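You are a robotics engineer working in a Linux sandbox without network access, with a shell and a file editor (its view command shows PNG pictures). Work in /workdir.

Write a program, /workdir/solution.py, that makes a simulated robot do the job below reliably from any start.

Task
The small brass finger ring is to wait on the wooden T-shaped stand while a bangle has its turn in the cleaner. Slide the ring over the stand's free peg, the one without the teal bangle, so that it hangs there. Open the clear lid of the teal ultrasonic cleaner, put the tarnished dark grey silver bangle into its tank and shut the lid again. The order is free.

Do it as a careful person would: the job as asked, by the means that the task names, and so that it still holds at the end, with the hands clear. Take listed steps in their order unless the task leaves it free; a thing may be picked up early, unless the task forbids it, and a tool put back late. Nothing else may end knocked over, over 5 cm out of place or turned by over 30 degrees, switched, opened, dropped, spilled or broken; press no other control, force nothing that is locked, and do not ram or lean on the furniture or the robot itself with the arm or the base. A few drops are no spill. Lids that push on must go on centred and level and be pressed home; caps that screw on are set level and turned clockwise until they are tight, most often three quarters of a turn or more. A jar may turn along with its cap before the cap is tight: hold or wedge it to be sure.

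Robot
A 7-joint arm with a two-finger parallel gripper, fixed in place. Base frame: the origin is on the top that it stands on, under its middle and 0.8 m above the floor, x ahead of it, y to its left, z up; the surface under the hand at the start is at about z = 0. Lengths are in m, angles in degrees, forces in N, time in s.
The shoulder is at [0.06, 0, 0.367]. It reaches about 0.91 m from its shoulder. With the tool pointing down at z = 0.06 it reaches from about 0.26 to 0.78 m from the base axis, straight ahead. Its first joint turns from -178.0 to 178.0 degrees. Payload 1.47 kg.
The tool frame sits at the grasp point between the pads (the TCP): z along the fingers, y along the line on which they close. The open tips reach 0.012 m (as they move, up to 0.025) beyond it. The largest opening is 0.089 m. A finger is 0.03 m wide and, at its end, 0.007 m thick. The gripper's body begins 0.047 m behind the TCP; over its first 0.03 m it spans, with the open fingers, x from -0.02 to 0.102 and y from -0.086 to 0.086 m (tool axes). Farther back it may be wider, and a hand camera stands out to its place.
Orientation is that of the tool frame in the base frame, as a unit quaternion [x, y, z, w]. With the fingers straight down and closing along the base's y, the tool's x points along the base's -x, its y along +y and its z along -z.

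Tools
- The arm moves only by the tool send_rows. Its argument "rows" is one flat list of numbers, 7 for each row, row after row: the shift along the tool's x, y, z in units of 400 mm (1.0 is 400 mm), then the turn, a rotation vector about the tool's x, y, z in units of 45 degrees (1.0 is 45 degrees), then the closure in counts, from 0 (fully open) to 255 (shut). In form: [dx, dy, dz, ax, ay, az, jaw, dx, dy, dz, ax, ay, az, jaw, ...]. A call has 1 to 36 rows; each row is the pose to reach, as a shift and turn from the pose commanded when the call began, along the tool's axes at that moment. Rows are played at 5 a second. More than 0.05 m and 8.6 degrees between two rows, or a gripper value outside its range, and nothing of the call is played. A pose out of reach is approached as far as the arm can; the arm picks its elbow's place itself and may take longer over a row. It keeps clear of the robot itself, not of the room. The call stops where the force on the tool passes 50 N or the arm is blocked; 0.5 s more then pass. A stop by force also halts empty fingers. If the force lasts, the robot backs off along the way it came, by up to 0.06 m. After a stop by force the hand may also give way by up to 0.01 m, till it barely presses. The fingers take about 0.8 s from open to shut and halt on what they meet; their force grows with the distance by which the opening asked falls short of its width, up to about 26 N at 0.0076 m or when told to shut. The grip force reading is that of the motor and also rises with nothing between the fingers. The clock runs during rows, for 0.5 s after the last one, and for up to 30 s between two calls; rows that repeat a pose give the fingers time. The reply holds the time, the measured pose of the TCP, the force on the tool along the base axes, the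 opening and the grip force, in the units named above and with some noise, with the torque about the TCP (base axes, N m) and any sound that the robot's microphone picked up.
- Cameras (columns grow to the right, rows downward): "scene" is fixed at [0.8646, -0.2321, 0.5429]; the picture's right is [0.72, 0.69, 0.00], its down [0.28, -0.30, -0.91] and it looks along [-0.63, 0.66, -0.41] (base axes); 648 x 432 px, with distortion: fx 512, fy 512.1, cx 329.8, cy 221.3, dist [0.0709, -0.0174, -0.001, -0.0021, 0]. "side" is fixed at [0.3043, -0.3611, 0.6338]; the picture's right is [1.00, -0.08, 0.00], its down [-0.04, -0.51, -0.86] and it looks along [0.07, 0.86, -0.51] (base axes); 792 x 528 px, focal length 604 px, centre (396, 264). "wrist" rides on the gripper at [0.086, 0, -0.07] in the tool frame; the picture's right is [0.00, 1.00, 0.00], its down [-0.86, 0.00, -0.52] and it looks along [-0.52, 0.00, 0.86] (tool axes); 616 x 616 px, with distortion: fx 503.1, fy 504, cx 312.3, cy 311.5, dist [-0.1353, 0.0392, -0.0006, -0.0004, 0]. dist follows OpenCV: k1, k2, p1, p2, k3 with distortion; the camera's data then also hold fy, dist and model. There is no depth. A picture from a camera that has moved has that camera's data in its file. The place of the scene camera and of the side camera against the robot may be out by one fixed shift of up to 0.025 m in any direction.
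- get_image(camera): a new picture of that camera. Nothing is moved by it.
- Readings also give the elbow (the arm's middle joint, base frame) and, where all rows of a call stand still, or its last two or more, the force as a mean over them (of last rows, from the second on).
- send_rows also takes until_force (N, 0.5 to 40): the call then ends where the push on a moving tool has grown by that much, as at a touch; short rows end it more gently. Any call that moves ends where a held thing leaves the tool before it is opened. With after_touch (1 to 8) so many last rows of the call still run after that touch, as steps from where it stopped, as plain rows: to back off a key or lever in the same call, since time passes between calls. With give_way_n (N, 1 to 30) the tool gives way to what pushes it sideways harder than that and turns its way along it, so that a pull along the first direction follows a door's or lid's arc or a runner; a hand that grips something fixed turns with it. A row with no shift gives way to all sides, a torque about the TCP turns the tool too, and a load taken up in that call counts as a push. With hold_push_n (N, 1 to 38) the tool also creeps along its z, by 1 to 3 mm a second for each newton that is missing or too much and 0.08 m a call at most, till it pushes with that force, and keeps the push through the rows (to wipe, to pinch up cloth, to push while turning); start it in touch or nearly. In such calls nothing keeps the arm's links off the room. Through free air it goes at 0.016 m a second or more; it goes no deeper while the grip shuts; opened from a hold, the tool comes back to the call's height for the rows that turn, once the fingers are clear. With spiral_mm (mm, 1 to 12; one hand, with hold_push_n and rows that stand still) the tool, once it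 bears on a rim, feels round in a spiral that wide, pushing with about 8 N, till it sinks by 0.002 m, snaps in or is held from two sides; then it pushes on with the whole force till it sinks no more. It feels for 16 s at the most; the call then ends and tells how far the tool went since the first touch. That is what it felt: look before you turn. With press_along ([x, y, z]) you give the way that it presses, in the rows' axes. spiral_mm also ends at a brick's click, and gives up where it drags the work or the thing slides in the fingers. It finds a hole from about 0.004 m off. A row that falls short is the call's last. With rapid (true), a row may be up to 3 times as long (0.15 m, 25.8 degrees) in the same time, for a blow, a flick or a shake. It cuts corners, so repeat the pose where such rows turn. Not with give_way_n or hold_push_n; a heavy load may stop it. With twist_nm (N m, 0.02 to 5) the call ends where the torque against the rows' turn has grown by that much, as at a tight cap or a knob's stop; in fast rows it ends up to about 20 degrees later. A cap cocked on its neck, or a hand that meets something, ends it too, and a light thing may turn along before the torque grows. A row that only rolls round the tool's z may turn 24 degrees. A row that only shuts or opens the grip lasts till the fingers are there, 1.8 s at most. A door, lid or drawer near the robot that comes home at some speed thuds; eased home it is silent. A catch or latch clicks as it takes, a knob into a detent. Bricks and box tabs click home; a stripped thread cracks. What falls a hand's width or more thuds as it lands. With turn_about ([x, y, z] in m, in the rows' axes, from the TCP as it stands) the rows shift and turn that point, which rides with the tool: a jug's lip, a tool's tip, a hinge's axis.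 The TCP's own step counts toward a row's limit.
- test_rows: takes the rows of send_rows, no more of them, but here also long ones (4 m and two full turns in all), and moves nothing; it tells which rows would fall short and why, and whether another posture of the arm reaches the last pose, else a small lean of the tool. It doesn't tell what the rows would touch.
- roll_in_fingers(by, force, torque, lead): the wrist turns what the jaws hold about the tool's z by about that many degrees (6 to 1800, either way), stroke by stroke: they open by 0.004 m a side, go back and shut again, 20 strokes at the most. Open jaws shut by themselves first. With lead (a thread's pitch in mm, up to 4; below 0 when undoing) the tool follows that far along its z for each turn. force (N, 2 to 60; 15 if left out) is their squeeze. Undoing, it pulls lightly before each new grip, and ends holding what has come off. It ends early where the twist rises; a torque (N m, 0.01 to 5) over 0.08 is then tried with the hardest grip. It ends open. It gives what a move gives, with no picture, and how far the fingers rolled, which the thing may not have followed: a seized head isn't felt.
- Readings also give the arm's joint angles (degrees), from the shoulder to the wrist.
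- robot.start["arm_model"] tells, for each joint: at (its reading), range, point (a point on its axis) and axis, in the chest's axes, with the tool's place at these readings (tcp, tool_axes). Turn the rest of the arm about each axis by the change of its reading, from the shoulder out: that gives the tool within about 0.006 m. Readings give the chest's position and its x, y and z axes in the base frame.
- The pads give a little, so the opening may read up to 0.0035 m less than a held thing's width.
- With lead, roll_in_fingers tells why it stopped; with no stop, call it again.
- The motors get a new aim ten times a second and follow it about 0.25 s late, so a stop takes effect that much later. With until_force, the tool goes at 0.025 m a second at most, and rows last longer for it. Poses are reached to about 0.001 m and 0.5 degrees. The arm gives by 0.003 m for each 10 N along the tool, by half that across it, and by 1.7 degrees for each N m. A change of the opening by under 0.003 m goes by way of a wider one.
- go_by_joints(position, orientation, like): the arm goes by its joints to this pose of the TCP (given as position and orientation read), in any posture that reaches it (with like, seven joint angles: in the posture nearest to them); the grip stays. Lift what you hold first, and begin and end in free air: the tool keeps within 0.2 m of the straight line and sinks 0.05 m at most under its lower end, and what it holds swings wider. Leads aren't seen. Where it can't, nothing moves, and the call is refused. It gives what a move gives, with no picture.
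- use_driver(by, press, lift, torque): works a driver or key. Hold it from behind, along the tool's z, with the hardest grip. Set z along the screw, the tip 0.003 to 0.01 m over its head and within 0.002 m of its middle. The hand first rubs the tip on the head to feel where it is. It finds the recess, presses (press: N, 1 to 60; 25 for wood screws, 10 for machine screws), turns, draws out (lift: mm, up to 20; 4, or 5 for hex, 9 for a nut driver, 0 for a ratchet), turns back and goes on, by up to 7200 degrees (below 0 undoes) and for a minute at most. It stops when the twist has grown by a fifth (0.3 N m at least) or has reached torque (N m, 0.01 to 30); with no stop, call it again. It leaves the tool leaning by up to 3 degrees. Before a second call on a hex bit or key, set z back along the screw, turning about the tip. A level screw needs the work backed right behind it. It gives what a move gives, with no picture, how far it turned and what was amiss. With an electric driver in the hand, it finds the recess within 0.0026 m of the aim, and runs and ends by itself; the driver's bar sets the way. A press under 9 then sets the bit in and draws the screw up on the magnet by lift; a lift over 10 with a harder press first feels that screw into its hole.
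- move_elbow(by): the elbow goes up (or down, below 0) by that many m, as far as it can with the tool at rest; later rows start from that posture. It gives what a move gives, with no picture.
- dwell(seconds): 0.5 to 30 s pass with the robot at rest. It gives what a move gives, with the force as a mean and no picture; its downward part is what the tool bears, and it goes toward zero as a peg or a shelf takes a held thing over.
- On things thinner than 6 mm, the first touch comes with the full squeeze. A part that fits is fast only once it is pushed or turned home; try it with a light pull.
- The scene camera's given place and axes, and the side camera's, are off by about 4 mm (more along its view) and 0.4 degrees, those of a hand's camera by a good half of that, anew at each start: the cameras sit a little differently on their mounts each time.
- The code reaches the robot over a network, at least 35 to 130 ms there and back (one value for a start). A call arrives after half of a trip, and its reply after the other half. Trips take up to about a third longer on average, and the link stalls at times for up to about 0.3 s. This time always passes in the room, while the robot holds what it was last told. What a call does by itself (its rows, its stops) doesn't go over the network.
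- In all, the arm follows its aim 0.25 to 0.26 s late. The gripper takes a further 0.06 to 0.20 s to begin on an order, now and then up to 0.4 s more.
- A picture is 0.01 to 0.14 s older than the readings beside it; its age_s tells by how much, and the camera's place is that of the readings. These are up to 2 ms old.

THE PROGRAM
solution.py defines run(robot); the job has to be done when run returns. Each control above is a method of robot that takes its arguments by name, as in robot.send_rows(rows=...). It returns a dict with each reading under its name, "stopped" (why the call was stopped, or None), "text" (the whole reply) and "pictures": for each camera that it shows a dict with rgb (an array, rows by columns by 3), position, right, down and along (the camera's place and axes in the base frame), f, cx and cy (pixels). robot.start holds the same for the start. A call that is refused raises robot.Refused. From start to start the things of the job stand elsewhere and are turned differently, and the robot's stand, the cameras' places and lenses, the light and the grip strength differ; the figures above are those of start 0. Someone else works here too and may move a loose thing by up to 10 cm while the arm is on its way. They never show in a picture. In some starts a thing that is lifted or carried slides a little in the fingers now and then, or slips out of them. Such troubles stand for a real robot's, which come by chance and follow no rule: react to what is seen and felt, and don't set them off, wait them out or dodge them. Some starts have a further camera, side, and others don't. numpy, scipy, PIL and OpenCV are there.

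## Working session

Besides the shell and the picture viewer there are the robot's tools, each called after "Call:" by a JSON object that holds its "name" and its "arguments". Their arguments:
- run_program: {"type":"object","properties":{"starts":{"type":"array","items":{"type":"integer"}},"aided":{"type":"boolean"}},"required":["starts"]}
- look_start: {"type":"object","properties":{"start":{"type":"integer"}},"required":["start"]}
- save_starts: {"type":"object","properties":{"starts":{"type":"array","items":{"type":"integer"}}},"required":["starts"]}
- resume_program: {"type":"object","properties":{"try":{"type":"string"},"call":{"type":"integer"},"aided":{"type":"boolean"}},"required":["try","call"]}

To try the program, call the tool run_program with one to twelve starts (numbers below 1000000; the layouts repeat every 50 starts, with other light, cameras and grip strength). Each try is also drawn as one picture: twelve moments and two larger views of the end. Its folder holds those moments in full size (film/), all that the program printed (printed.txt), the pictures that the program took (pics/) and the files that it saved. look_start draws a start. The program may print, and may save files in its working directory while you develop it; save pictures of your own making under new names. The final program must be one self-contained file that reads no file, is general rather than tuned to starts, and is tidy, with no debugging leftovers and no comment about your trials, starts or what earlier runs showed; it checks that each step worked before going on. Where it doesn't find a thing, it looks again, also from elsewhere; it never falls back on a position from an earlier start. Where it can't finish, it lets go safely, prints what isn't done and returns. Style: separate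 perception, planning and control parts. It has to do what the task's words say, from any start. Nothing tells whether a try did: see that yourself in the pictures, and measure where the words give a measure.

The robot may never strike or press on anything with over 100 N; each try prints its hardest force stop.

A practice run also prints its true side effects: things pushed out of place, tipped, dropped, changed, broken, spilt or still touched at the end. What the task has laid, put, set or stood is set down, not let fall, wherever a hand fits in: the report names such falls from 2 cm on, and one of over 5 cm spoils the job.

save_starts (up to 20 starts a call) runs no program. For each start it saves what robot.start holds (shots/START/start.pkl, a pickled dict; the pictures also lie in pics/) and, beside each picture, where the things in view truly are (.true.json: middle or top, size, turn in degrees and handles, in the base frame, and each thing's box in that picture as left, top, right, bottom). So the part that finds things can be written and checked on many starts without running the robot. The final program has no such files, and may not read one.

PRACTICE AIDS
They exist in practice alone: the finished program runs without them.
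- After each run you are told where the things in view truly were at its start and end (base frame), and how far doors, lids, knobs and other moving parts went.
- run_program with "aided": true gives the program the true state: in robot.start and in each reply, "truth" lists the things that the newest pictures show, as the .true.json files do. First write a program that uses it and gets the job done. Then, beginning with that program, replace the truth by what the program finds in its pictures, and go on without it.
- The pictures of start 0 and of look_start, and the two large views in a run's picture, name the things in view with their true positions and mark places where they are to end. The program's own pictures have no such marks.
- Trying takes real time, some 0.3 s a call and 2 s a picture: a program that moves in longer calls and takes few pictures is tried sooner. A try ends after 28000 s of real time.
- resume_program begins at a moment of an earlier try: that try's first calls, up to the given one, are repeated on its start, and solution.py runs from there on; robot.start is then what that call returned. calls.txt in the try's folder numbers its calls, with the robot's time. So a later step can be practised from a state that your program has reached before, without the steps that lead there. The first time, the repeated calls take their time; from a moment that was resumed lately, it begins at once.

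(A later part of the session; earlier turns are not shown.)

Call:
{"name": "run_program", "arguments": {"starts": [30,60,51,57,64,72]}}

```text
start 30: the program ran to its end; ended at 323 s after 187 calls; force stops 0; side effects: none; picture: runs/041_start30/film.png
truly, at the start (base frame, m): grimy brass ring middle [0.262, 0.107, 0.002], turned -123.0 degrees; right peg of the stand top [0.447, 0.43, 0.215], turned 0.0 degrees; cleaner's lid middle [0.56, 0.358, 0.095], turned to -0.0 degrees (shut 0.0, open 100.0); grimy silver bangle middle [0.556, -0.014, 0.002], turned -55.0 degrees
truly, at the end (base frame, m): grimy brass ring middle [0.448, 0.426, 0.208], turned -169.0 degrees; right peg of the stand top [0.448, 0.43, 0.215], turned 0.0 degrees; cleaner's lid middle [0.56, 0.358, 0.095], turned to -0.0 degrees (shut 0.0, open 100.0); grimy silver bangle middle [0.561, 0.361, 0.038], turned -16.0 degrees; cleaner's tank top [0.56, 0.36, 0.035], turned 0.0 degrees; ultrasonic cleaner middle [0.56, 0.341, 0.046], turned 0.0 degrees; cleaner's time key middle [0.52, 0.28, 0.035], slid to -0.0 (shut 0.0, open 0.002); cleaner's start key middle [0.6, 0.28, 0.035], slid to -0.0 (shut 0.0, open 0.002); enamelled bangle middle [0.343, 0.444, 0.191], turned 0.0 degrees; display stand middle [0.393, 0.44, 0.114], turned 0.0 degrees; UV lamp middle [0.775, 0.38, 0.036], turned 0.0 degrees; ultrasonic cleaner cord middle [0.562, 0.519, 0.011]; UV lamp's start key middle [0.815, 0.35, 0.073], slid to -0.0 (shut 0.0, open 0.002); ultrasonic cleaner plug middle [0.57, 0.598, 0.08], turned 0.0 degrees; UV lamp's drawer middle [0.775, 0.355, 0.018], slid to 0.0 (shut 0.0, open 0.085); resin bezel pendant middle [0.71, 0.163, 0.002], turned 0.0 degrees
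truly, parts that move: cleaner's lid turns from 0 (shut) to 100 (open) degrees: -0 at the start, -0 to 97.7 on the way, -0 at the end; cleaner's time key slides from 0 (shut) to 2 (open) mm: -0 at the start, -0 to -0 on the way, -0 at the end; cleaner's start key slides from 0 (shut) to 2 (open) mm: -0 at the start, -0 to -0 on the way, -0 at the end; earring hook turns from -100 (shut) to 100 (open) degrees: -0 at the start, -0 to -0 on the way, -0 at the end; UV lamp's start key slides from 0 (shut) to 2 (open) mm: -0 at the start, -0 to -0 on the way, -0 at the end; UV lamp's drawer slides from 0 (shut) to 85 (open) mm: 0 at the start, 0 to 0 on the way, 0 at the end; organiser lid turns from 0 (shut) to 178 (open) degrees: -0 at the start, -0 to -0 on the way, -0 at the end; top drawer unit drawer slides from 0 (shut) to 455 (open) mm: 0 at the start, 0 to 0 on the way, 0 at the end
look_from: there is no clear way to where the hand has to go
load_bangle: stopped in row 5: the held thing left the tool; the commanded pose is now the measured one
check_hold: the bangle slipped out of the fingers
The job is done.

start 60: the program ran to its end; ended at 282 s after 154 calls; force stops 0; side effects: none; picture: runs/041_start60/film.png
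truly, at the start (base frame, m): grimy brass ring middle [0.68, 0.238, 0.002], turned -144.0 degrees; right peg of the stand top [0.447, 0.43, 0.215], turned 0.0 degrees; cleaner's lid middle [0.56, 0.358, 0.095], turned to -0.0 degrees (shut 0.0, open 100.0); grimy silver bangle middle [0.465, 0.1, 0.002], turned -77.0 degrees; cleaner's tank top [0.56, 0.36, 0.035], turned 0.0 degrees
truly, at the end (base frame, m): grimy brass ring middle [0.448, 0.431, 0.208], turned 179.0 degrees; right peg of the stand top [0.448, 0.43, 0.215], turned 0.0 degrees; cleaner's lid middle [0.56, 0.358, 0.095], turned to -0.0 degrees (shut 0.0, open 100.0); grimy silver bangle middle [0.559, 0.359, 0.038], turned -151.0 degrees; cleaner's tank top [0.56, 0.36, 0.035], turned 0.0 degrees; ultrasonic cleaner middle [0.56, 0.341, 0.046], turned 0.0 degrees; cleaner's time key middle [0.52, 0.28, 0.035], slid to -0.0 (shut 0.0, open 0.002); cleaner's start key middle [0.6, 0.28, 0.035], slid to -0.0 (shut 0.0, open 0.002); enamelled bangle middle [0.343, 0.444, 0.191], turned 0.0 degrees; display stand middle [0.393, 0.44, 0.114], turned 0.0 degrees; UV lamp middle [0.775, 0.38, 0.036], turned 0.0 degrees; ultrasonic cleaner cord middle [0.562, 0.519, 0.011]; UV lamp's start key middle [0.815, 0.35, 0.073], slid to -0.0 (shut 0.0, open 0.002); ultrasonic cleaner plug middle [0.57, 0.598, 0.08], turned 0.0 degrees; UV lamp's drawer middle [0.775, 0.355, 0.018], slid to 0.0 (shut 0.0, open 0.085); resin bezel pendant middle [0.71, 0.163, 0.002], turned 0.0 degrees
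truly, parts that move: cleaner's lid turns from 0 (shut) to 100 (open) degrees: -0 at the start, -0 to 97.8 on the way, -0 at the end; cleaner's time key slides from 0 (shut) to 2 (open) mm: -0 at the start, -0 to -0 on the way, -0 at the end; cleaner's start key slides from 0 (shut) to 2 (open) mm: -0 at the start, -0 to -0 on the way, -0 at the end; earring hook turns from -100 (shut) to 100 (open) degrees: -0 at the start, -0 to -0 on the way, -0 at the end; UV lamp's start key slides from 0 (shut) to 2 (open) mm: -0 at the start, -0 to -0 on the way, -0 at the end; UV lamp's drawer slides from 0 (shut) to 85 (open) mm: 0 at the start, 0 to 0 on the way, 0 at the end; polisher's switch turns from -10 (shut) to 10 (open) degrees: -10 at the start, -10 to -10 on the way, -10 at the end
The job is done.

start 51: the program ran to its end; ended at 432 s after 248 calls; force stops 0; side effects: none; picture: runs/041_start51/film.png
truly, at the start (base frame, m): grimy brass ring middle [0.545, 0.119, 0.002], turned -71.0 degrees; right peg of the stand top [0.447, 0.43, 0.215], turned 0.0 degrees; cleaner's lid middle [0.56, 0.358, 0.095], turned to -0.0 degrees (shut 0.0, open 100.0); grimy silver bangle middle [0.661, 0.091, 0.002], turned 91.0 degrees; cleaner's tank top [0.56, 0.36, 0.035], turned 0.0 degrees; enamelled bangle middle [0.343, 0.444, 0.191], turned 0.0 degrees; display stand middle [0.393, 0.44, 0.114], turned 0.0 degrees; cleaner's time key middle [0.52, 0.28, 0.035], slid to -0.0 (shut 0.0, open 0.002); findings dish middle [0.34, 0.16, 0.014], turned 0.0 degrees; small wooden bead middle [0.306, 0.227, 0.002], turned 155.0 degrees; beaded ball middle [0.254, 0.26, 0.011], turned 32.0 degrees; small glass bead middle [0.316, 0.332, 0.002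], turned -21.0 degrees; small wooden bead middle [0.289, 0.253, 0.002], turned 104.0 degrees; ear wire middle [0.295, 0.304, 0.001], turned -127.0 degrees
truly, at the end (base frame, m): grimy brass ring middle [0.447, 0.427, 0.208], turned 1.0 degrees; right peg of the stand top [0.448, 0.43, 0.215], turned 0.0 degrees; cleaner's lid middle [0.56, 0.358, 0.095], turned to -0.0 degrees (shut 0.0, open 100.0); grimy silver bangle middle [0.56, 0.363, 0.038], turned 66.0 degrees; cleaner's tank top [0.56, 0.36, 0.035], turned 0.0 degrees; ultrasonic cleaner middle [0.56, 0.341, 0.046], turned 0.0 degrees; cleaner's time key middle [0.52, 0.28, 0.035], slid to -0.0 (shut 0.0, open 0.002); cleaner's start key middle [0.6, 0.28, 0.035], slid to -0.0 (shut 0.0, open 0.002); enamelled bangle middle [0.343, 0.444, 0.191], turned 0.0 degrees; display stand middle [0.393, 0.44, 0.114], turned 0.0 degrees; UV lamp middle [0.775, 0.38, 0.036], turned 0.0 degrees; ultrasonic cleaner cord middle [0.562, 0.519, 0.011]; UV lamp's start key middle [0.815, 0.35, 0.073], slid to -0.0 (shut 0.0, open 0.002); UV lamp's drawer middle [0.775, 0.355, 0.018], slid to 0.0 (shut 0.0, open 0.085); ultrasonic cleaner plug middle [0.57, 0.598, 0.08], turned 0.0 degrees; resin bezel pendant middle [0.71, 0.163, 0.002], turned 0.0 degrees
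truly, parts that move: cleaner's lid turns from 0 (shut) to 100 (open) degrees: -0 at the start, -0 to 97.5 on the way, -0 at the end; cleaner's time key slides from 0 (shut) to 2 (open) mm: -0 at the start, -0 to -0 on the way, -0 at the end; earring hook turns from -100 (shut) to 100 (open) degrees: -0 at the start, -0 to -0 on the way, -0 at the end; cleaner's start key slides from 0 (shut) to 2 (open) mm: -0 at the start, -0 to -0 on the way, -0 at the end; UV lamp's start key slides from 0 (shut) to 2 (open) mm: -0 at the start, -0 to -0 on the way, -0 at the end; UV lamp's drawer slides from 0 (shut) to 85 (open) mm: 0 at the start, 0 to 0 on the way, 0 at the end; threaded wooden bead turns from -3 (shut) to 317 (open) degrees: 0 at the start, 0 to 0 on the way, 0 at the end; polisher's switch turns from -10 (shut) to 10 (open) degrees: -10 at the start, -10 to -10 on the way, -10 at the end
hang_ring: stopped in row 4: the held thing left the tool; the commanded pose is now the measured one
check_hold: the ring slipped out of the fingers
move: stopped in row 4: the held thing left the tool; the commanded pose is now the measured one
hang_ring: the ring has not got to the rim
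check_hold: the ring slipped out of the fingers
load_bangle: stopped in row 5: the held thing left the tool; the commanded pose is now the measured one
check_hold: the bangle slipped out of the fingers
The job is done.

start 57: the program ran to its end; ended at 333 s after 182 calls; force stops 0; side effects: none; picture: runs/041_start57/film.png
truly, at the start (base frame, m): grimy brass ring middle [0.602, 0.113, 0.002], turned -177.0 degrees; right peg of the stand top [0.447, 0.43, 0.215], turned 0.0 degrees; cleaner's lid middle [0.56, 0.358, 0.095], turned to -0.0 degrees (shut 0.0, open 100.0); grimy silver bangle middle [0.399, 0.285, 0.002], turned 135.0 degrees; cleaner's tank top [0.56, 0.36, 0.035], turned 0.0 degrees; enamelled bangle middle [0.343, 0.444, 0.191], turned 0.0 degrees; wire hoop middle [0.122, 0.412, 0.004], turned 62.0 degrees; wire hoop middle [0.123, 0.413, 0.003], turned 80.0 degrees; wire hoop middle [0.122, 0.411, 0.002], turned 65.0 degrees; abalone shell middle [0.154, 0.457, 0.008], turned 0.0 degrees; wire hoop middle [0.116, 0.408, 0.002], turned -112.0 degrees; coin pearl middle [0.093, 0.415, 0.002], turned 0.0 degrees; wire hoop middle [0.117, 0.412, 0.001], turned 55.0 degrees; engraved barrel bead middle [0.164, 0.356, 0.006], turned -65.0 degrees; coin pearl middle [0.084, 0.406, 0.002], turned 20.0 degrees; engraved barrel bead middle [0.136, 0.339, 0.005], turned 99.0 degrees
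truly, at the end (base frame, m): grimy brass ring middle [0.447, 0.428, 0.208], turned -180.0 degrees; right peg of the stand top [0.448, 0.43, 0.215], turned 0.0 degrees; cleaner's lid middle [0.56, 0.358, 0.095], turned to -0.0 degrees (shut 0.0, open 100.0); grimy silver bangle middle [0.561, 0.359, 0.038], turned 149.0 degrees; cleaner's tank top [0.56, 0.36, 0.035], turned 0.0 degrees; ultrasonic cleaner middle [0.56, 0.341, 0.046], turned 0.0 degrees; cleaner's time key middle [0.52, 0.28, 0.035], slid to -0.0 (shut 0.0, open 0.002); cleaner's start key middle [0.6, 0.28, 0.035], slid to -0.0 (shut 0.0, open 0.002); enamelled bangle middle [0.343, 0.444, 0.191], turned 0.0 degrees; display stand middle [0.393, 0.44, 0.114], turned 0.0 degrees; UV lamp middle [0.775, 0.38, 0.036], turned 0.0 degrees; ultrasonic cleaner cord middle [0.562, 0.519, 0.011]; UV lamp's start key middle [0.815, 0.35, 0.073], slid to -0.0 (shut 0.0, open 0.002); ultrasonic cleaner plug middle [0.57, 0.598, 0.08], turned 0.0 degrees; UV lamp's drawer middle [0.775, 0.355, 0.018], slid to 0.0 (shut 0.0, open 0.085); resin bezel pendant middle [0.71, 0.163, 0.002], turned 0.0 degrees
truly, parts that move: cleaner's lid turns from 0 (shut) to 100 (open) degrees: -0 at the start, -0 to 98.1 on the way, -0 at the end; threaded glass bead turns from -152 (shut) to 168 (open) degrees: -0 at the start, -0 to -0 on the way, -0 at the end; cleaner's time key slides from 0 (shut) to 2 (open) mm: -0 at the start, -0 to -0 on the way, -0 at the end; earring hook turns from -100 (shut) to 100 (open) degrees: -0 at the start, -0 to -0 on the way, -0 at the end; cleaner's start key slides from 0 (shut) to 2 (open) mm: -0 at the start, -0 to -0 on the way, -0 at the end; UV lamp's start key slides from 0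 (shut) to 2 (open) mm: -0 at the start, -0 to -0 on the way, -0 at the end; UV lamp's drawer slides from 0 (shut) to 85 (open) mm: 0 at the start, 0 to 0 on the way, 0 at the end; polisher's switch turns from -10 (shut) to 10 (open) degrees: -10 at the start, -10 to -10 on the way, -10 at the end
hang_ring: stopped in row 4: the held thing left the tool; the commanded pose is now the measured one
check_hold: the ring slipped out of the fingers
The job is done.

start 64: the program ran to its end; ended at 271 s after 150 calls; force stops 0; side effects: none; picture: runs/041_start64/film.png
truly, at the start (base frame, m): grimy brass ring middle [0.537, 0.02, 0.002], turned 158.0 degrees; right peg of the stand top [0.497, 0.43, 0.215], turned 0.0 degrees; cleaner's lid middle [0.61, 0.358, 0.095], turned to -0.0 degrees (shut 0.0, open 100.0); grimy silver bangle middle [0.603, -0.032, 0.002], turned -154.0 degrees; cleaner's tank top [0.61, 0.36, 0.035], turned 0.0 degrees; enamelled bangle middle [0.393, 0.444, 0.191], turned 0.0 degrees; display stand middle [0.443, 0.44, 0.114], turned 0.0 degrees; small glass bead middle [0.366, 0.332, 0.002], turned -21.0 degrees; small glass bead middle [0.356, 0.353, 0.002], turned -83.0 degrees; ear wire middle [0.345, 0.304, 0.001], turned -127.0 degrees; beaded ball middle [0.304, 0.26, 0.011], turned 32.0 degrees; small wooden bead middle [0.339, 0.253, 0.002], turned 104.0 degrees; cleaner's time key middle [0.57, 0.28, 0.035], slid to -0.0 (shut 0.0, open 0.002); earring hook middle [0.306, 0.307, 0.002], turned to -0.0 degrees (shut -100.0, open 100.0); ear wire middle [0.309, 0.326, 0.001], turned 0.0 degrees; small wooden bead middle [0.356, 0.227, 0.002], turned 155.0 degrees
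truly, at the end (base frame, m): grimy brass ring middle [0.497, 0.428, 0.208], turned 180.0 degrees; right peg of the stand top [0.498, 0.43, 0.215], turned 0.0 degrees; cleaner's lid middle [0.61, 0.358, 0.095], turned to -0.0 degrees (shut 0.0, open 100.0); grimy silver bangle middle [0.612, 0.36, 0.038], turned -139.0 degrees; cleaner's tank top [0.61, 0.36, 0.035], turned 0.0 degrees; ultrasonic cleaner middle [0.61, 0.341, 0.046], turned 0.0 degrees; cleaner's start key middle [0.65, 0.28, 0.035], slid to -0.0 (shut 0.0, open 0.002); cleaner's time key middle [0.57, 0.28, 0.035], slid to -0.0 (shut 0.0, open 0.002); enamelled bangle middle [0.393, 0.444, 0.191], turned 0.0 degrees; display stand middle [0.443, 0.44, 0.114], turned 0.0 degrees; UV lamp middle [0.825, 0.38, 0.036], turned 0.0 degrees; ultrasonic cleaner cord middle [0.612, 0.519, 0.011]; UV lamp's start key middle [0.865, 0.35, 0.073], slid to -0.0 (shut 0.0, open 0.002); ultrasonic cleaner plug middle [0.62, 0.598, 0.08], turned 0.0 degrees; UV lamp's drawer middle [0.825, 0.355, 0.018], slid to 0.0 (shut 0.0, open 0.085); resin bezel pendant middle [0.76, 0.163, 0.002], turned 0.0 degrees
truly, parts that move: cleaner's lid turns from 0 (shut) to 100 (open) degrees: -0 at the start, -0 to 98.4 on the way, -0 at the end; cleaner's time key slides from 0 (shut) to 2 (open) mm: -0 at the start, -0 to -0 on the way, -0 at the end; earring hook turns from -100 (shut) to 100 (open) degrees: -0 at the start, -0 to -0 on the way, -0 at the end; cleaner's start key slides from 0 (shut) to 2 (open) mm: -0 at the start, -0 to -0 on the way, -0 at the end; UV lamp's start key slides from 0 (shut) to 2 (open) mm: -0 at the start, -0 to -0 on the way, -0 at the end; UV lamp's drawer slides from 0 (shut) to 85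 (open) mm: 0 at the start, 0 to 0 on the way, 0 at the end; top drawer unit drawer slides from 0 (shut) to 455 (open) mm: 0 at the start, 0 to 0 on the way, 0 at the end
The job is done.

start 72: the program ran to its end; ended at 376 s after 216 calls; force stops 0; side effects: none; picture: runs/041_start72/film.png
truly, at the start (base frame, m): grimy brass ring middle [0.63, 0.198, 0.002], turned -74.0 degrees; right peg of the stand top [0.447, 0.43, 0.215], turned 0.0 degrees; cleaner's lid middle [0.56, 0.358, 0.095], turned to -0.0 degrees (shut 0.0, open 100.0); grimy silver bangle middle [0.576, 0.061, 0.002], turned -113.0 degrees; cleaner's tank top [0.56, 0.36, 0.035], turned 0.0 degrees; enamelled bangle middle [0.343, 0.444, 0.191], turned 0.0 degrees; findings dish middle [0.34, 0.16, 0.014], turned 0.0 degrees
truly, at the end (base frame, m): grimy brass ring middle [0.448, 0.425, 0.208], turned 11.0 degrees; right peg of the stand top [0.448, 0.43, 0.215], turned 0.0 degrees; cleaner's lid middle [0.56, 0.358, 0.095], turned to -0.0 degrees (shut 0.0, open 100.0); grimy silver bangle middle [0.559, 0.36, 0.038], turned -109.0 degrees; cleaner's tank top [0.56, 0.36, 0.035], turned 0.0 degrees; ultrasonic cleaner middle [0.56, 0.341, 0.046], turned 0.0 degrees; cleaner's time key middle [0.52, 0.28, 0.035], slid to -0.0 (shut 0.0, open 0.002); cleaner's start key middle [0.6, 0.28, 0.035], slid to -0.0 (shut 0.0, open 0.002); enamelled bangle middle [0.343, 0.444, 0.191], turned 0.0 degrees; display stand middle [0.393, 0.44, 0.114], turned 0.0 degrees; UV lamp middle [0.775, 0.38, 0.036], turned 0.0 degrees; ultrasonic cleaner cord middle [0.562, 0.519, 0.011]; UV lamp's start key middle [0.815, 0.35, 0.073], slid to -0.0 (shut 0.0, open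 0.002); ultrasonic cleaner plug middle [0.57, 0.598, 0.08], turned 0.0 degrees; UV lamp's drawer middle [0.775, 0.355, 0.018], slid to 0.0 (shut 0.0, open 0.085); resin bezel pendant middle [0.71, 0.163, 0.002], turned 0.0 degrees
truly, parts that move: cleaner's lid turns from 0 (shut) to 100 (open) degrees: -0 at the start, -0 to 99.6 on the way, -0 at the end; cleaner's time key slides from 0 (shut) to 2 (open) mm: -0 at the start, -0 to -0 on the way, -0 at the end; cleaner's start key slides from 0 (shut) to 2 (open) mm: -0 at the start, -0 to -0 on the way, -0 at the end; earring hook turns from -100 (shut) to 100 (open) degrees: -0 at the start, -0 to -0 on the way, -0 at the end; UV lamp's start key slides from 0 (shut) to 2 (open) mm: -0 at the start, -0 to -0 on the way, -0 at the end; UV lamp's drawer slides from 0 (shut) to 85 (open) mm: 0 at the start, 0 to 0 on the way, 0 at the end; polisher's switch turns from -10 (shut) to 10 (open) degrees: -10 at the start, -10 to -10 on the way, -10 at the end
load_bangle: stopped in row 6: the held thing left the tool; the commanded pose is now the measured one
check_hold: the bangle slipped out of the fingers
load_bangle: stopped in row 4: the held thing left the tool; the commanded pose is now the measured one
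check_hold: the bangle slipped out of the fingers
The job is done.
```

```bash
cd /workdir; cat src/0_geometry.py src/1_models.py src/4_control.py
```

```text
"""Put a bangle into an ultrasonic cleaner and hang a ring on a T-shaped stand.

Lengths are in m and poses are 4x4 matrices. The cleaner and the stand each have a frame
with its origin on the table under their middle, x to their right and y to their back.
"""
import collections
import copy
import functools
import itertools

import cv2
import numpy as np
from scipy.spatial.transform import Rotation


class Trouble(Exception):
    """A step did not work out."""


# ------------------------------------------------------------------------------ geometry

def unit(v):
    v = np.asarray(v, float)
    return v / (np.linalg.norm(v, axis=-1, keepdims=True) + 1e-12)


def rigid(position=(0, 0, 0), rotation=np.eye(3)):
    pose = np.eye(4)
    pose[:3, :3], pose[:3, 3] = rotation, position
    return pose


def shift(x=0.0, y=0.0, z=0.0):
    return rigid((x, y, z))


def turn(axis, degrees):
    return rigid(rotation=Rotation.from_euler(axis, degrees, degrees=True).as_matrix())


def twist(vector):
    """Pose from a shift and a rotation vector."""
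    return rigid(vector[:3], cv2.Rodrigues(np.array(vector[3:], float))[0])


def untwist(pose):
    return np.r_[pose[:3, 3], Rotation.from_matrix(pose[:3, :3]).as_rotvec()]


def inverse(pose):
    return rigid(-pose[:3, 3] @ pose[:3, :3], pose[:3, :3].T)


def apply(pose, points):
    return np.asarray(points) @ pose[:3, :3].T + pose[:3, 3]


def separation(a, b):
    """Distance and angle in degrees between two poses."""
    step = untwist(inverse(a) @ b)
    return np.linalg.norm(step[:3]), np.degrees(np.linalg.norm(step[3:]))


def blend(a, b, share):
    """The pose at a share of the straight way from one pose to another."""
    return a @ twist(untwist(inverse(a) @ b) * share)


def heading(vector):
    return np.degrees(np.arctan2(vector[1], vector[0]))


def wrap(degrees):
    return (degrees + 180) % 360 - 180


def circle(count):
    angles = (np.arange(count) + 0.5) * 2 * np.pi / count
    return np.c_[np.cos(angles), np.sin(angles), np.zeros(count)]


def lattice(box, step):
    """Points that fill a box (x0, x1, y0, y1, z0, z1), corners included."""
    ticks = [np.linspace(a, b, int(np.ceil((b - a) / step)) + 1) for a, b in np.reshape(box, (3, 2))]
    return np.stack(np.meshgrid(*ticks), -1).reshape(-1, 3)


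def corners(box):
    return lattice(box, 100)


def box_distance(points, box, rounding=0.0):
    """Signed distance of points from a box whose upright edges may be rounded."""
    def joined(parts):
        return np.linalg.norm(np.maximum(parts, 0), axis=-1) + np.minimum(parts.max(-1), 0)

    low, high = np.reshape(box, (3, 2)).T
    outside = np.maximum(low - points, points - high)
    return joined(np.stack([joined(outside[..., :2] + rounding) - rounding, outside[..., 2]], -1))


def boxes_distance(points, boxes):
    return np.min([box_distance(points, box) for box in boxes], 0)


def pinhole(points):
    return points[..., :2] / np.maximum(points[..., 2:], 1e-3)


def in_polygon(points, polygon):
    """Which points lie in a convex polygon with anticlockwise corners."""
    side, offset = np.roll(polygon, -1, 0) - polygon, points[:, None] - polygon
    return (side[:, 0] * offset[..., 1] > side[:, 1] * offset[..., 0]).all(1)


DOWN = turn('x', 180)


# -------------------------------------------------------------------------------- models

class Solid:
    """Convex parts, given by their corners, that stand out from their ground in a tone."""

    def __init__(self, tone, *parts):
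        self.tone, self.parts = tone, parts

    def outline(self, camera):
        """Points of the silhouette seen from a camera pose, and points just outside them."""
        to_camera = inverse(camera)
        hulls = []
        for part in self.parts:
            flat = pinhole(apply(to_camera, part)).astype(np.float32)
            order = cv2.convexHull(flat, returnPoints=False)[:, 0]
            hulls.append((part[order], flat[order]))
        points, beyond = [np.zeros((0, 3))], [np.zeros((0, 3))]
        for hull, flat in hulls:
            marks = np.r_[0, np.cumsum(np.linalg.norm(np.roll(flat, -1, 0) - flat, axis=1))]
            spots = np.arange(0.004, min(marks[-1], 6), 0.008)
            side = np.searchsorted(marks, spots) - 1
            along = (np.roll(hull, -1, 0) - hull)[side]
            edge = hull[side] + along * ((spots - marks[side]) / np.diff(marks)[side])[:, None]
            outside = edge + 1e-4 * unit(np.cross(along, edge - camera[:3, 3]))
            for _, other in hulls:
                if other is not flat:
                    free = ~in_polygon(pinhole(apply(to_camera, outside)), other)
                    edge, outside = edge[free], outside[free]
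            points.append(edge)
            beyond.append(outside)
        return np.vstack(points), np.vstack(beyond)


class Hoop:
    """A ring of round wire about the z axis, with its yellowness and ruddiness."""

    tone = 'tint'

    def __init__(self, name, radius, wire, colour, colour_slack):
        self.name, self.radius, self.wire = name, radius, wire
        self.colour, self.colour_slack = colour, colour_slack
        self.width = 2 * (radius + wire)

    def outline(self, camera):
        """Points of the wire's inner and outer silhouette, and points just outside them."""
        spokes = circle(48)
        core = spokes * self.radius
        across = unit(np.cross(np.cross([0, 0, 1], spokes), core - camera[:3, 3]))
        core, across = np.r_[core, core], np.r_[across, -across]
        return core + across * self.wire, core + across * (self.wire + 1e-4)


def rod(start, end, radius):
    """Corners of a rod that lies across the x axis."""
    start, end = np.array(start), np.array(end)
    rim = radius * circle(12)[:, :2] @ [[1, 0, 0], np.cross(unit(end - start), [1, 0, 0])]
    return np.r_[start + rim, end + rim]


def tank_edge(margin):
    """The edge of the tank's opening, widened by a margin."""
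    spokes = circle(64)
    return np.sign(spokes) * abs(spokes) ** 0.417 * [0.074 + margin, 0.051 + margin, 0] + [0, 0, RIM]


RING = Hoop('ring', 0.010, 0.002, (0.12, 0.07), (0.085, 0.08))
BANGLE = Hoop('bangle', 0.032, 0.002, (0.015, 0.002), (0.045, 0.03))

TANK_FLOOR, RIM = 0.035, 0.092
RIM_SPOT = np.array([0.0775, -0.022, RIM])  # on the flat top of a side wall
HINGE = shift(0, 0.064, 0.095)
LID_OPEN = 98
TAB = Solid('light', corners([-0.018, 0.018, -0.076, -0.059, 0.0935, 0.097]))
CLEANER = [Solid('red', tank_edge(0)), Solid('dark', corners([-0.018, 0.018, -0.089, -0.071, 0.0345, 0.0345]))]
CLEANER_PATTERN = [('teal', RIM, [(tank_edge(0.005), 1), (tank_edge(-0.008), -0.5), (tank_edge(-0.02), -0.5)])]


def cleaner_distance(points):
    """Signed distance from the cleaner's hollow body, its panel, its hinges and the wall behind it."""
    body = box_distance(points, [-0.087, 0.087, -0.063, 0.063, -1, RIM], 0.028)
    tank = box_distance(points, [-0.072, 0.072, -0.049, 0.049, TANK_FLOOR, 1], 0.03)
    panel, hinges = [-0.054, 0.054, -0.099, -0.06, 0, 0.038], [-0.052, 0.052, 0.055, 0.07, 0.08, 0.1]
    wall = [-2, 2, 0.215, 2, 0, 2]
    return np.minimum(np.maximum(body, -tank), boxes_distance(points, [panel, hinges, wall]))


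def lid_distance(points):
    """Signed distance from the shut lid and its tab."""
    return np.minimum(box_distance(points, [-0.087, 0.087, -0.063, 0.063, RIM, 0.098], 0.028),
                      box_distance(points, [-0.018, 0.018, -0.076, -0.059, 0.093, 0.098]))


PEG_X, FOOT = 0.052, 0.015
PEG = np.array([[0, 0.014, 0.212], [0, -0.0292, 0.212], [0, -0.0375, 0.218]])  # root, bend, tip
STAND_BOXES = [[-0.0745, 0.0745, -0.042, 0.042, 0, FOOT], [-0.0095, 0.0095, 0.016, 0.031, FOOT, 0.2],
               [-0.0745, 0.0745, 0.014, 0.033, 0.2, 0.2235]]
STAND_PARTS = [*map(corners, STAND_BOXES[1:]),
               *[rod(PEG[k] + [x, 0, 0], PEG[k + 1] + [x, 0, 0], 0.003) for x in (-PEG_X, PEG_X) for k in (0, 1)]]
STAND_LOOKS = [Solid('warm', corners(foot), *STAND_PARTS)  # with the sides of the foot lit, and with them in shade
               for foot in (STAND_BOXES[0], STAND_BOXES[0][:4] + [FOOT - 0.0005, FOOT])]
STAND_PATTERN = [('wood', FOOT, [(lattice([-0.07, 0.07, -0.038, 0.038, 0, 0], 0.008), 0.5),
                                 (lattice([-0.08, 0.08, -0.05, -0.05, 0, 0], 0.004), -0.25),
                                 (lattice([-0.083, -0.083, -0.04, 0.04, 0, 0], 0.004), -0.125),
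                                 (lattice([0.083, 0.083, -0.04, 0.04, 0, 0], 0.004), -0.125)]),
                 ('wood', 0.2235, [(lattice([-0.07, 0.07, 0.018, 0.029, 0, 0], 0.004), 0.5),
                                   (lattice([-0.08, 0.08, 0.044, 0.044, 0, 0], 0.004), -0.25)])]


def stand_distance(points, free_peg):
    """Signed distance from the stand with a bangle on each peg that is not known to be free."""
    pegs = [[x - half, x + half, -0.041, 0.014, bottom, 0.226] for x in (-PEG_X, PEG_X)
            for half, bottom in [(0.013, 0.193) if x == free_peg else (0.036, 0.15)]]
    return boxes_distance(points, STAND_BOXES + pegs)


WIDE_OPEN = 0.0889


def fingertip(gap):
    """How far the fingertips reach beyond the TCP at an opening."""
    return np.sqrt(0.055 ** 2 - ((gap - 0.018) / 2) ** 2) - 0.0299


def fingers(gap):
    """Pads, plates and ribs of both fingers in the tool frame."""
    parts = []
    for half, inner, outer, end, rounding in ((0.0148, 0.0002, 0.003, 0.00095, 0.003),
                                              (0.01615, 0.002, 0.0071, 0.00025, 0.0035),
                                              (0.008, 0.004, 0.0134, 0.0126, 0.001)):
        arc = circle(16)[:4, :2] * rounding + [half - rounding, -end - rounding]
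        profile = np.r_[arc, [[half, -0.039]]]
        plate = np.array([(side * x, y + gap / 2, z + fingertip(gap))
                          for x, z in profile for side in (-1, 1) for y in (inner, outer)])
        parts += [plate, plate * [1, -1, 1]]
    return Solid('dark', *parts)


def hand_boxes(gap):
    """Boxes in the tool frame round the fingers, their linkage, the body, the camera and the wrist."""
    y, z = gap / 2, fingertip(gap)
    half = [[-0.0162, 0.0162, y, y + 0.0071, z - 0.039, z],
            [-0.009, 0.009, y, y + 0.0134, z - 0.045, z - 0.0126],
            [-0.019, 0.019, y, y + 0.02, z - 0.052, z - 0.038],
            [-0.019, 0.019, y, y + 0.035, z - 0.066, z - 0.05],
            [-0.019, 0.019, 0, max(y + 0.026, 0.052), -0.09, z - 0.064],
            [-0.008, 0.008, 0, 0.78 * y + 0.053, -0.09, z - 0.063]]
    pairs = [[x0, x1, *sorted((side * y0, side * y1)), z0, z1] for x0, x1, y0, y1, z0, z1 in half for side in (1, -1)]
    body = [[-0.032, 0.032, -0.05, 0.05, -0.135, -0.08], [-0.056, -0.02, -0.022, 0.022, -0.12, -0.08],
            [-0.012, 0.012, -0.054, 0.054, -0.172, -0.135], [0, 0.03, -0.04, 0.04, -0.08, -0.046],
            [0.03, 0.102, -0.018, 0.018, -0.14, -0.05]]
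    wrist = [[-x, x, -y, y, -0.29, -0.11] for x, y in ((0.04, 0.018), (0.031, 0.031), (0.018, 0.04))]
    return pairs + body + wrist


@functools.lru_cache(maxsize=32)
def hand_points(gap):
    """Points all over the hand in the tool frame, closest together on the fingers."""
    boxes = hand_boxes(gap)
    points = np.vstack([lattice(box, 0.005 if box[5] > -0.02 else 0.015) for box in boxes])
    return points[boxes_distance(points, boxes) > -0.002]


# ------------------------------------------------------------------------------- control

class Arm:
    """Moves the tool and the fingers and keeps the latest readings."""

    ROW_UNITS = np.r_[[0.4] * 3, [np.radians(45)] * 3]

    def __init__(self, robot):
        self.robot = robot
        self.opening = WIDE_OPEN
        self._read(robot.start)
        self.aim = self.pose
        self.trail = []

    def _read(self, reply):
        self.pose = rigid(reply['position'], Rotation.from_quat(reply['orientation']).as_matrix())
        self.posture = np.array(reply['joint angles'])
        self.gap, self.squeeze = reply['finger_gap'], reply['grip_force']
        return reply['stopped']

    @property
    def span(self):
        """The gap between the fingers, rounded for planning."""
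        return round(self.gap, 3)

    def _path(self, poses, step):
        path = [self.aim]
        for pose in poses:
            last = path[-1]
            distance, angle = separation(last, pose)
            count = int(max(distance / step, angle / 7.5)) + 1
            path += [blend(last, pose, k / count) for k in range(1, count + 1)]
        return path[1:]

    def _play(self, path, **options):
        closure = 255 * (1 - self.opening / WIDE_OPEN)
        for first in range(0, len(path), 36):
            part = path[first:first + 36]
            rows = [np.r_[untwist(inverse(self.aim) @ pose) / self.ROW_UNITS, closure] for pose in part]
            stopped = self._read(self.robot.send_rows(rows=np.ravel(rows).tolist(), **options))
            self.aim = self.pose if stopped else part[-1]
            if stopped:
                return stopped
        return None

    def move(self, *poses, step=0.02, **options):
        """Goes through poses in straight lines, by a step in each row."""
        path = self._path(poses, step)
        stopped = self._play(path + path[-1:] * 2, **options)
        distance, angle = separation(self.pose, poses[-1])
        if stopped or distance > 0.01 or angle > 4:
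            self.aim = self.pose
            raise Trouble(stopped or 'the arm fell short of its aim')

    def trim(self, pose, tolerance=0.001):
        """Corrects for the arm's sag until the tool stands at a pose."""
        for _ in range(4):
            print('      trim', (1000 * (self.pose - pose)[:3, 3]).round(1), round(separation(self.pose, pose)[1], 2))  # DEV
            if separation(self.pose, pose)[0] < tolerance:
                break
            self.aim = self.pose
            self.move(pose, step=0.002)

    def feel(self, *poses, force, step=0.004):
        """Goes slowly through poses until the tool touches something; tells whether it did."""
        return bool(self._play(self._path(poses, step), until_force=force))

    def mark(self):
        """Notes the present pose as part of the way back out of a tight place."""
        self.trail.append(self.aim)

    def back_out(self):
        """Goes back through the marked poses."""
        while self.trail:
            self.move(self.trail[-1], step=np.clip(separation(self.aim, self.trail[-1])[0] / 5, 0.003, 0.02))
            self.trail.pop()

    def grip(self, opening):
        self.opening = opening
        self._play([self.aim] * 3)

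    def swing(self, pose, posture):
        """Goes to a pose by the joints."""
        stopped = self._read(self.robot.go_by_joints(
            position=pose[:3, 3].tolist(), orientation=Rotation.from_matrix(pose[:3, :3]).as_quat().tolist(),
            like=posture.tolist()))
        self.aim = self.pose if stopped else pose
        if stopped:
            raise Trouble(stopped)

    def picture(self):
        """A picture of the hand camera, taken with the arm at rest."""
        self._read(self.robot.dwell(seconds=0.5))
        return self.robot.get_image(camera='wrist')['pictures']['wrist']
```

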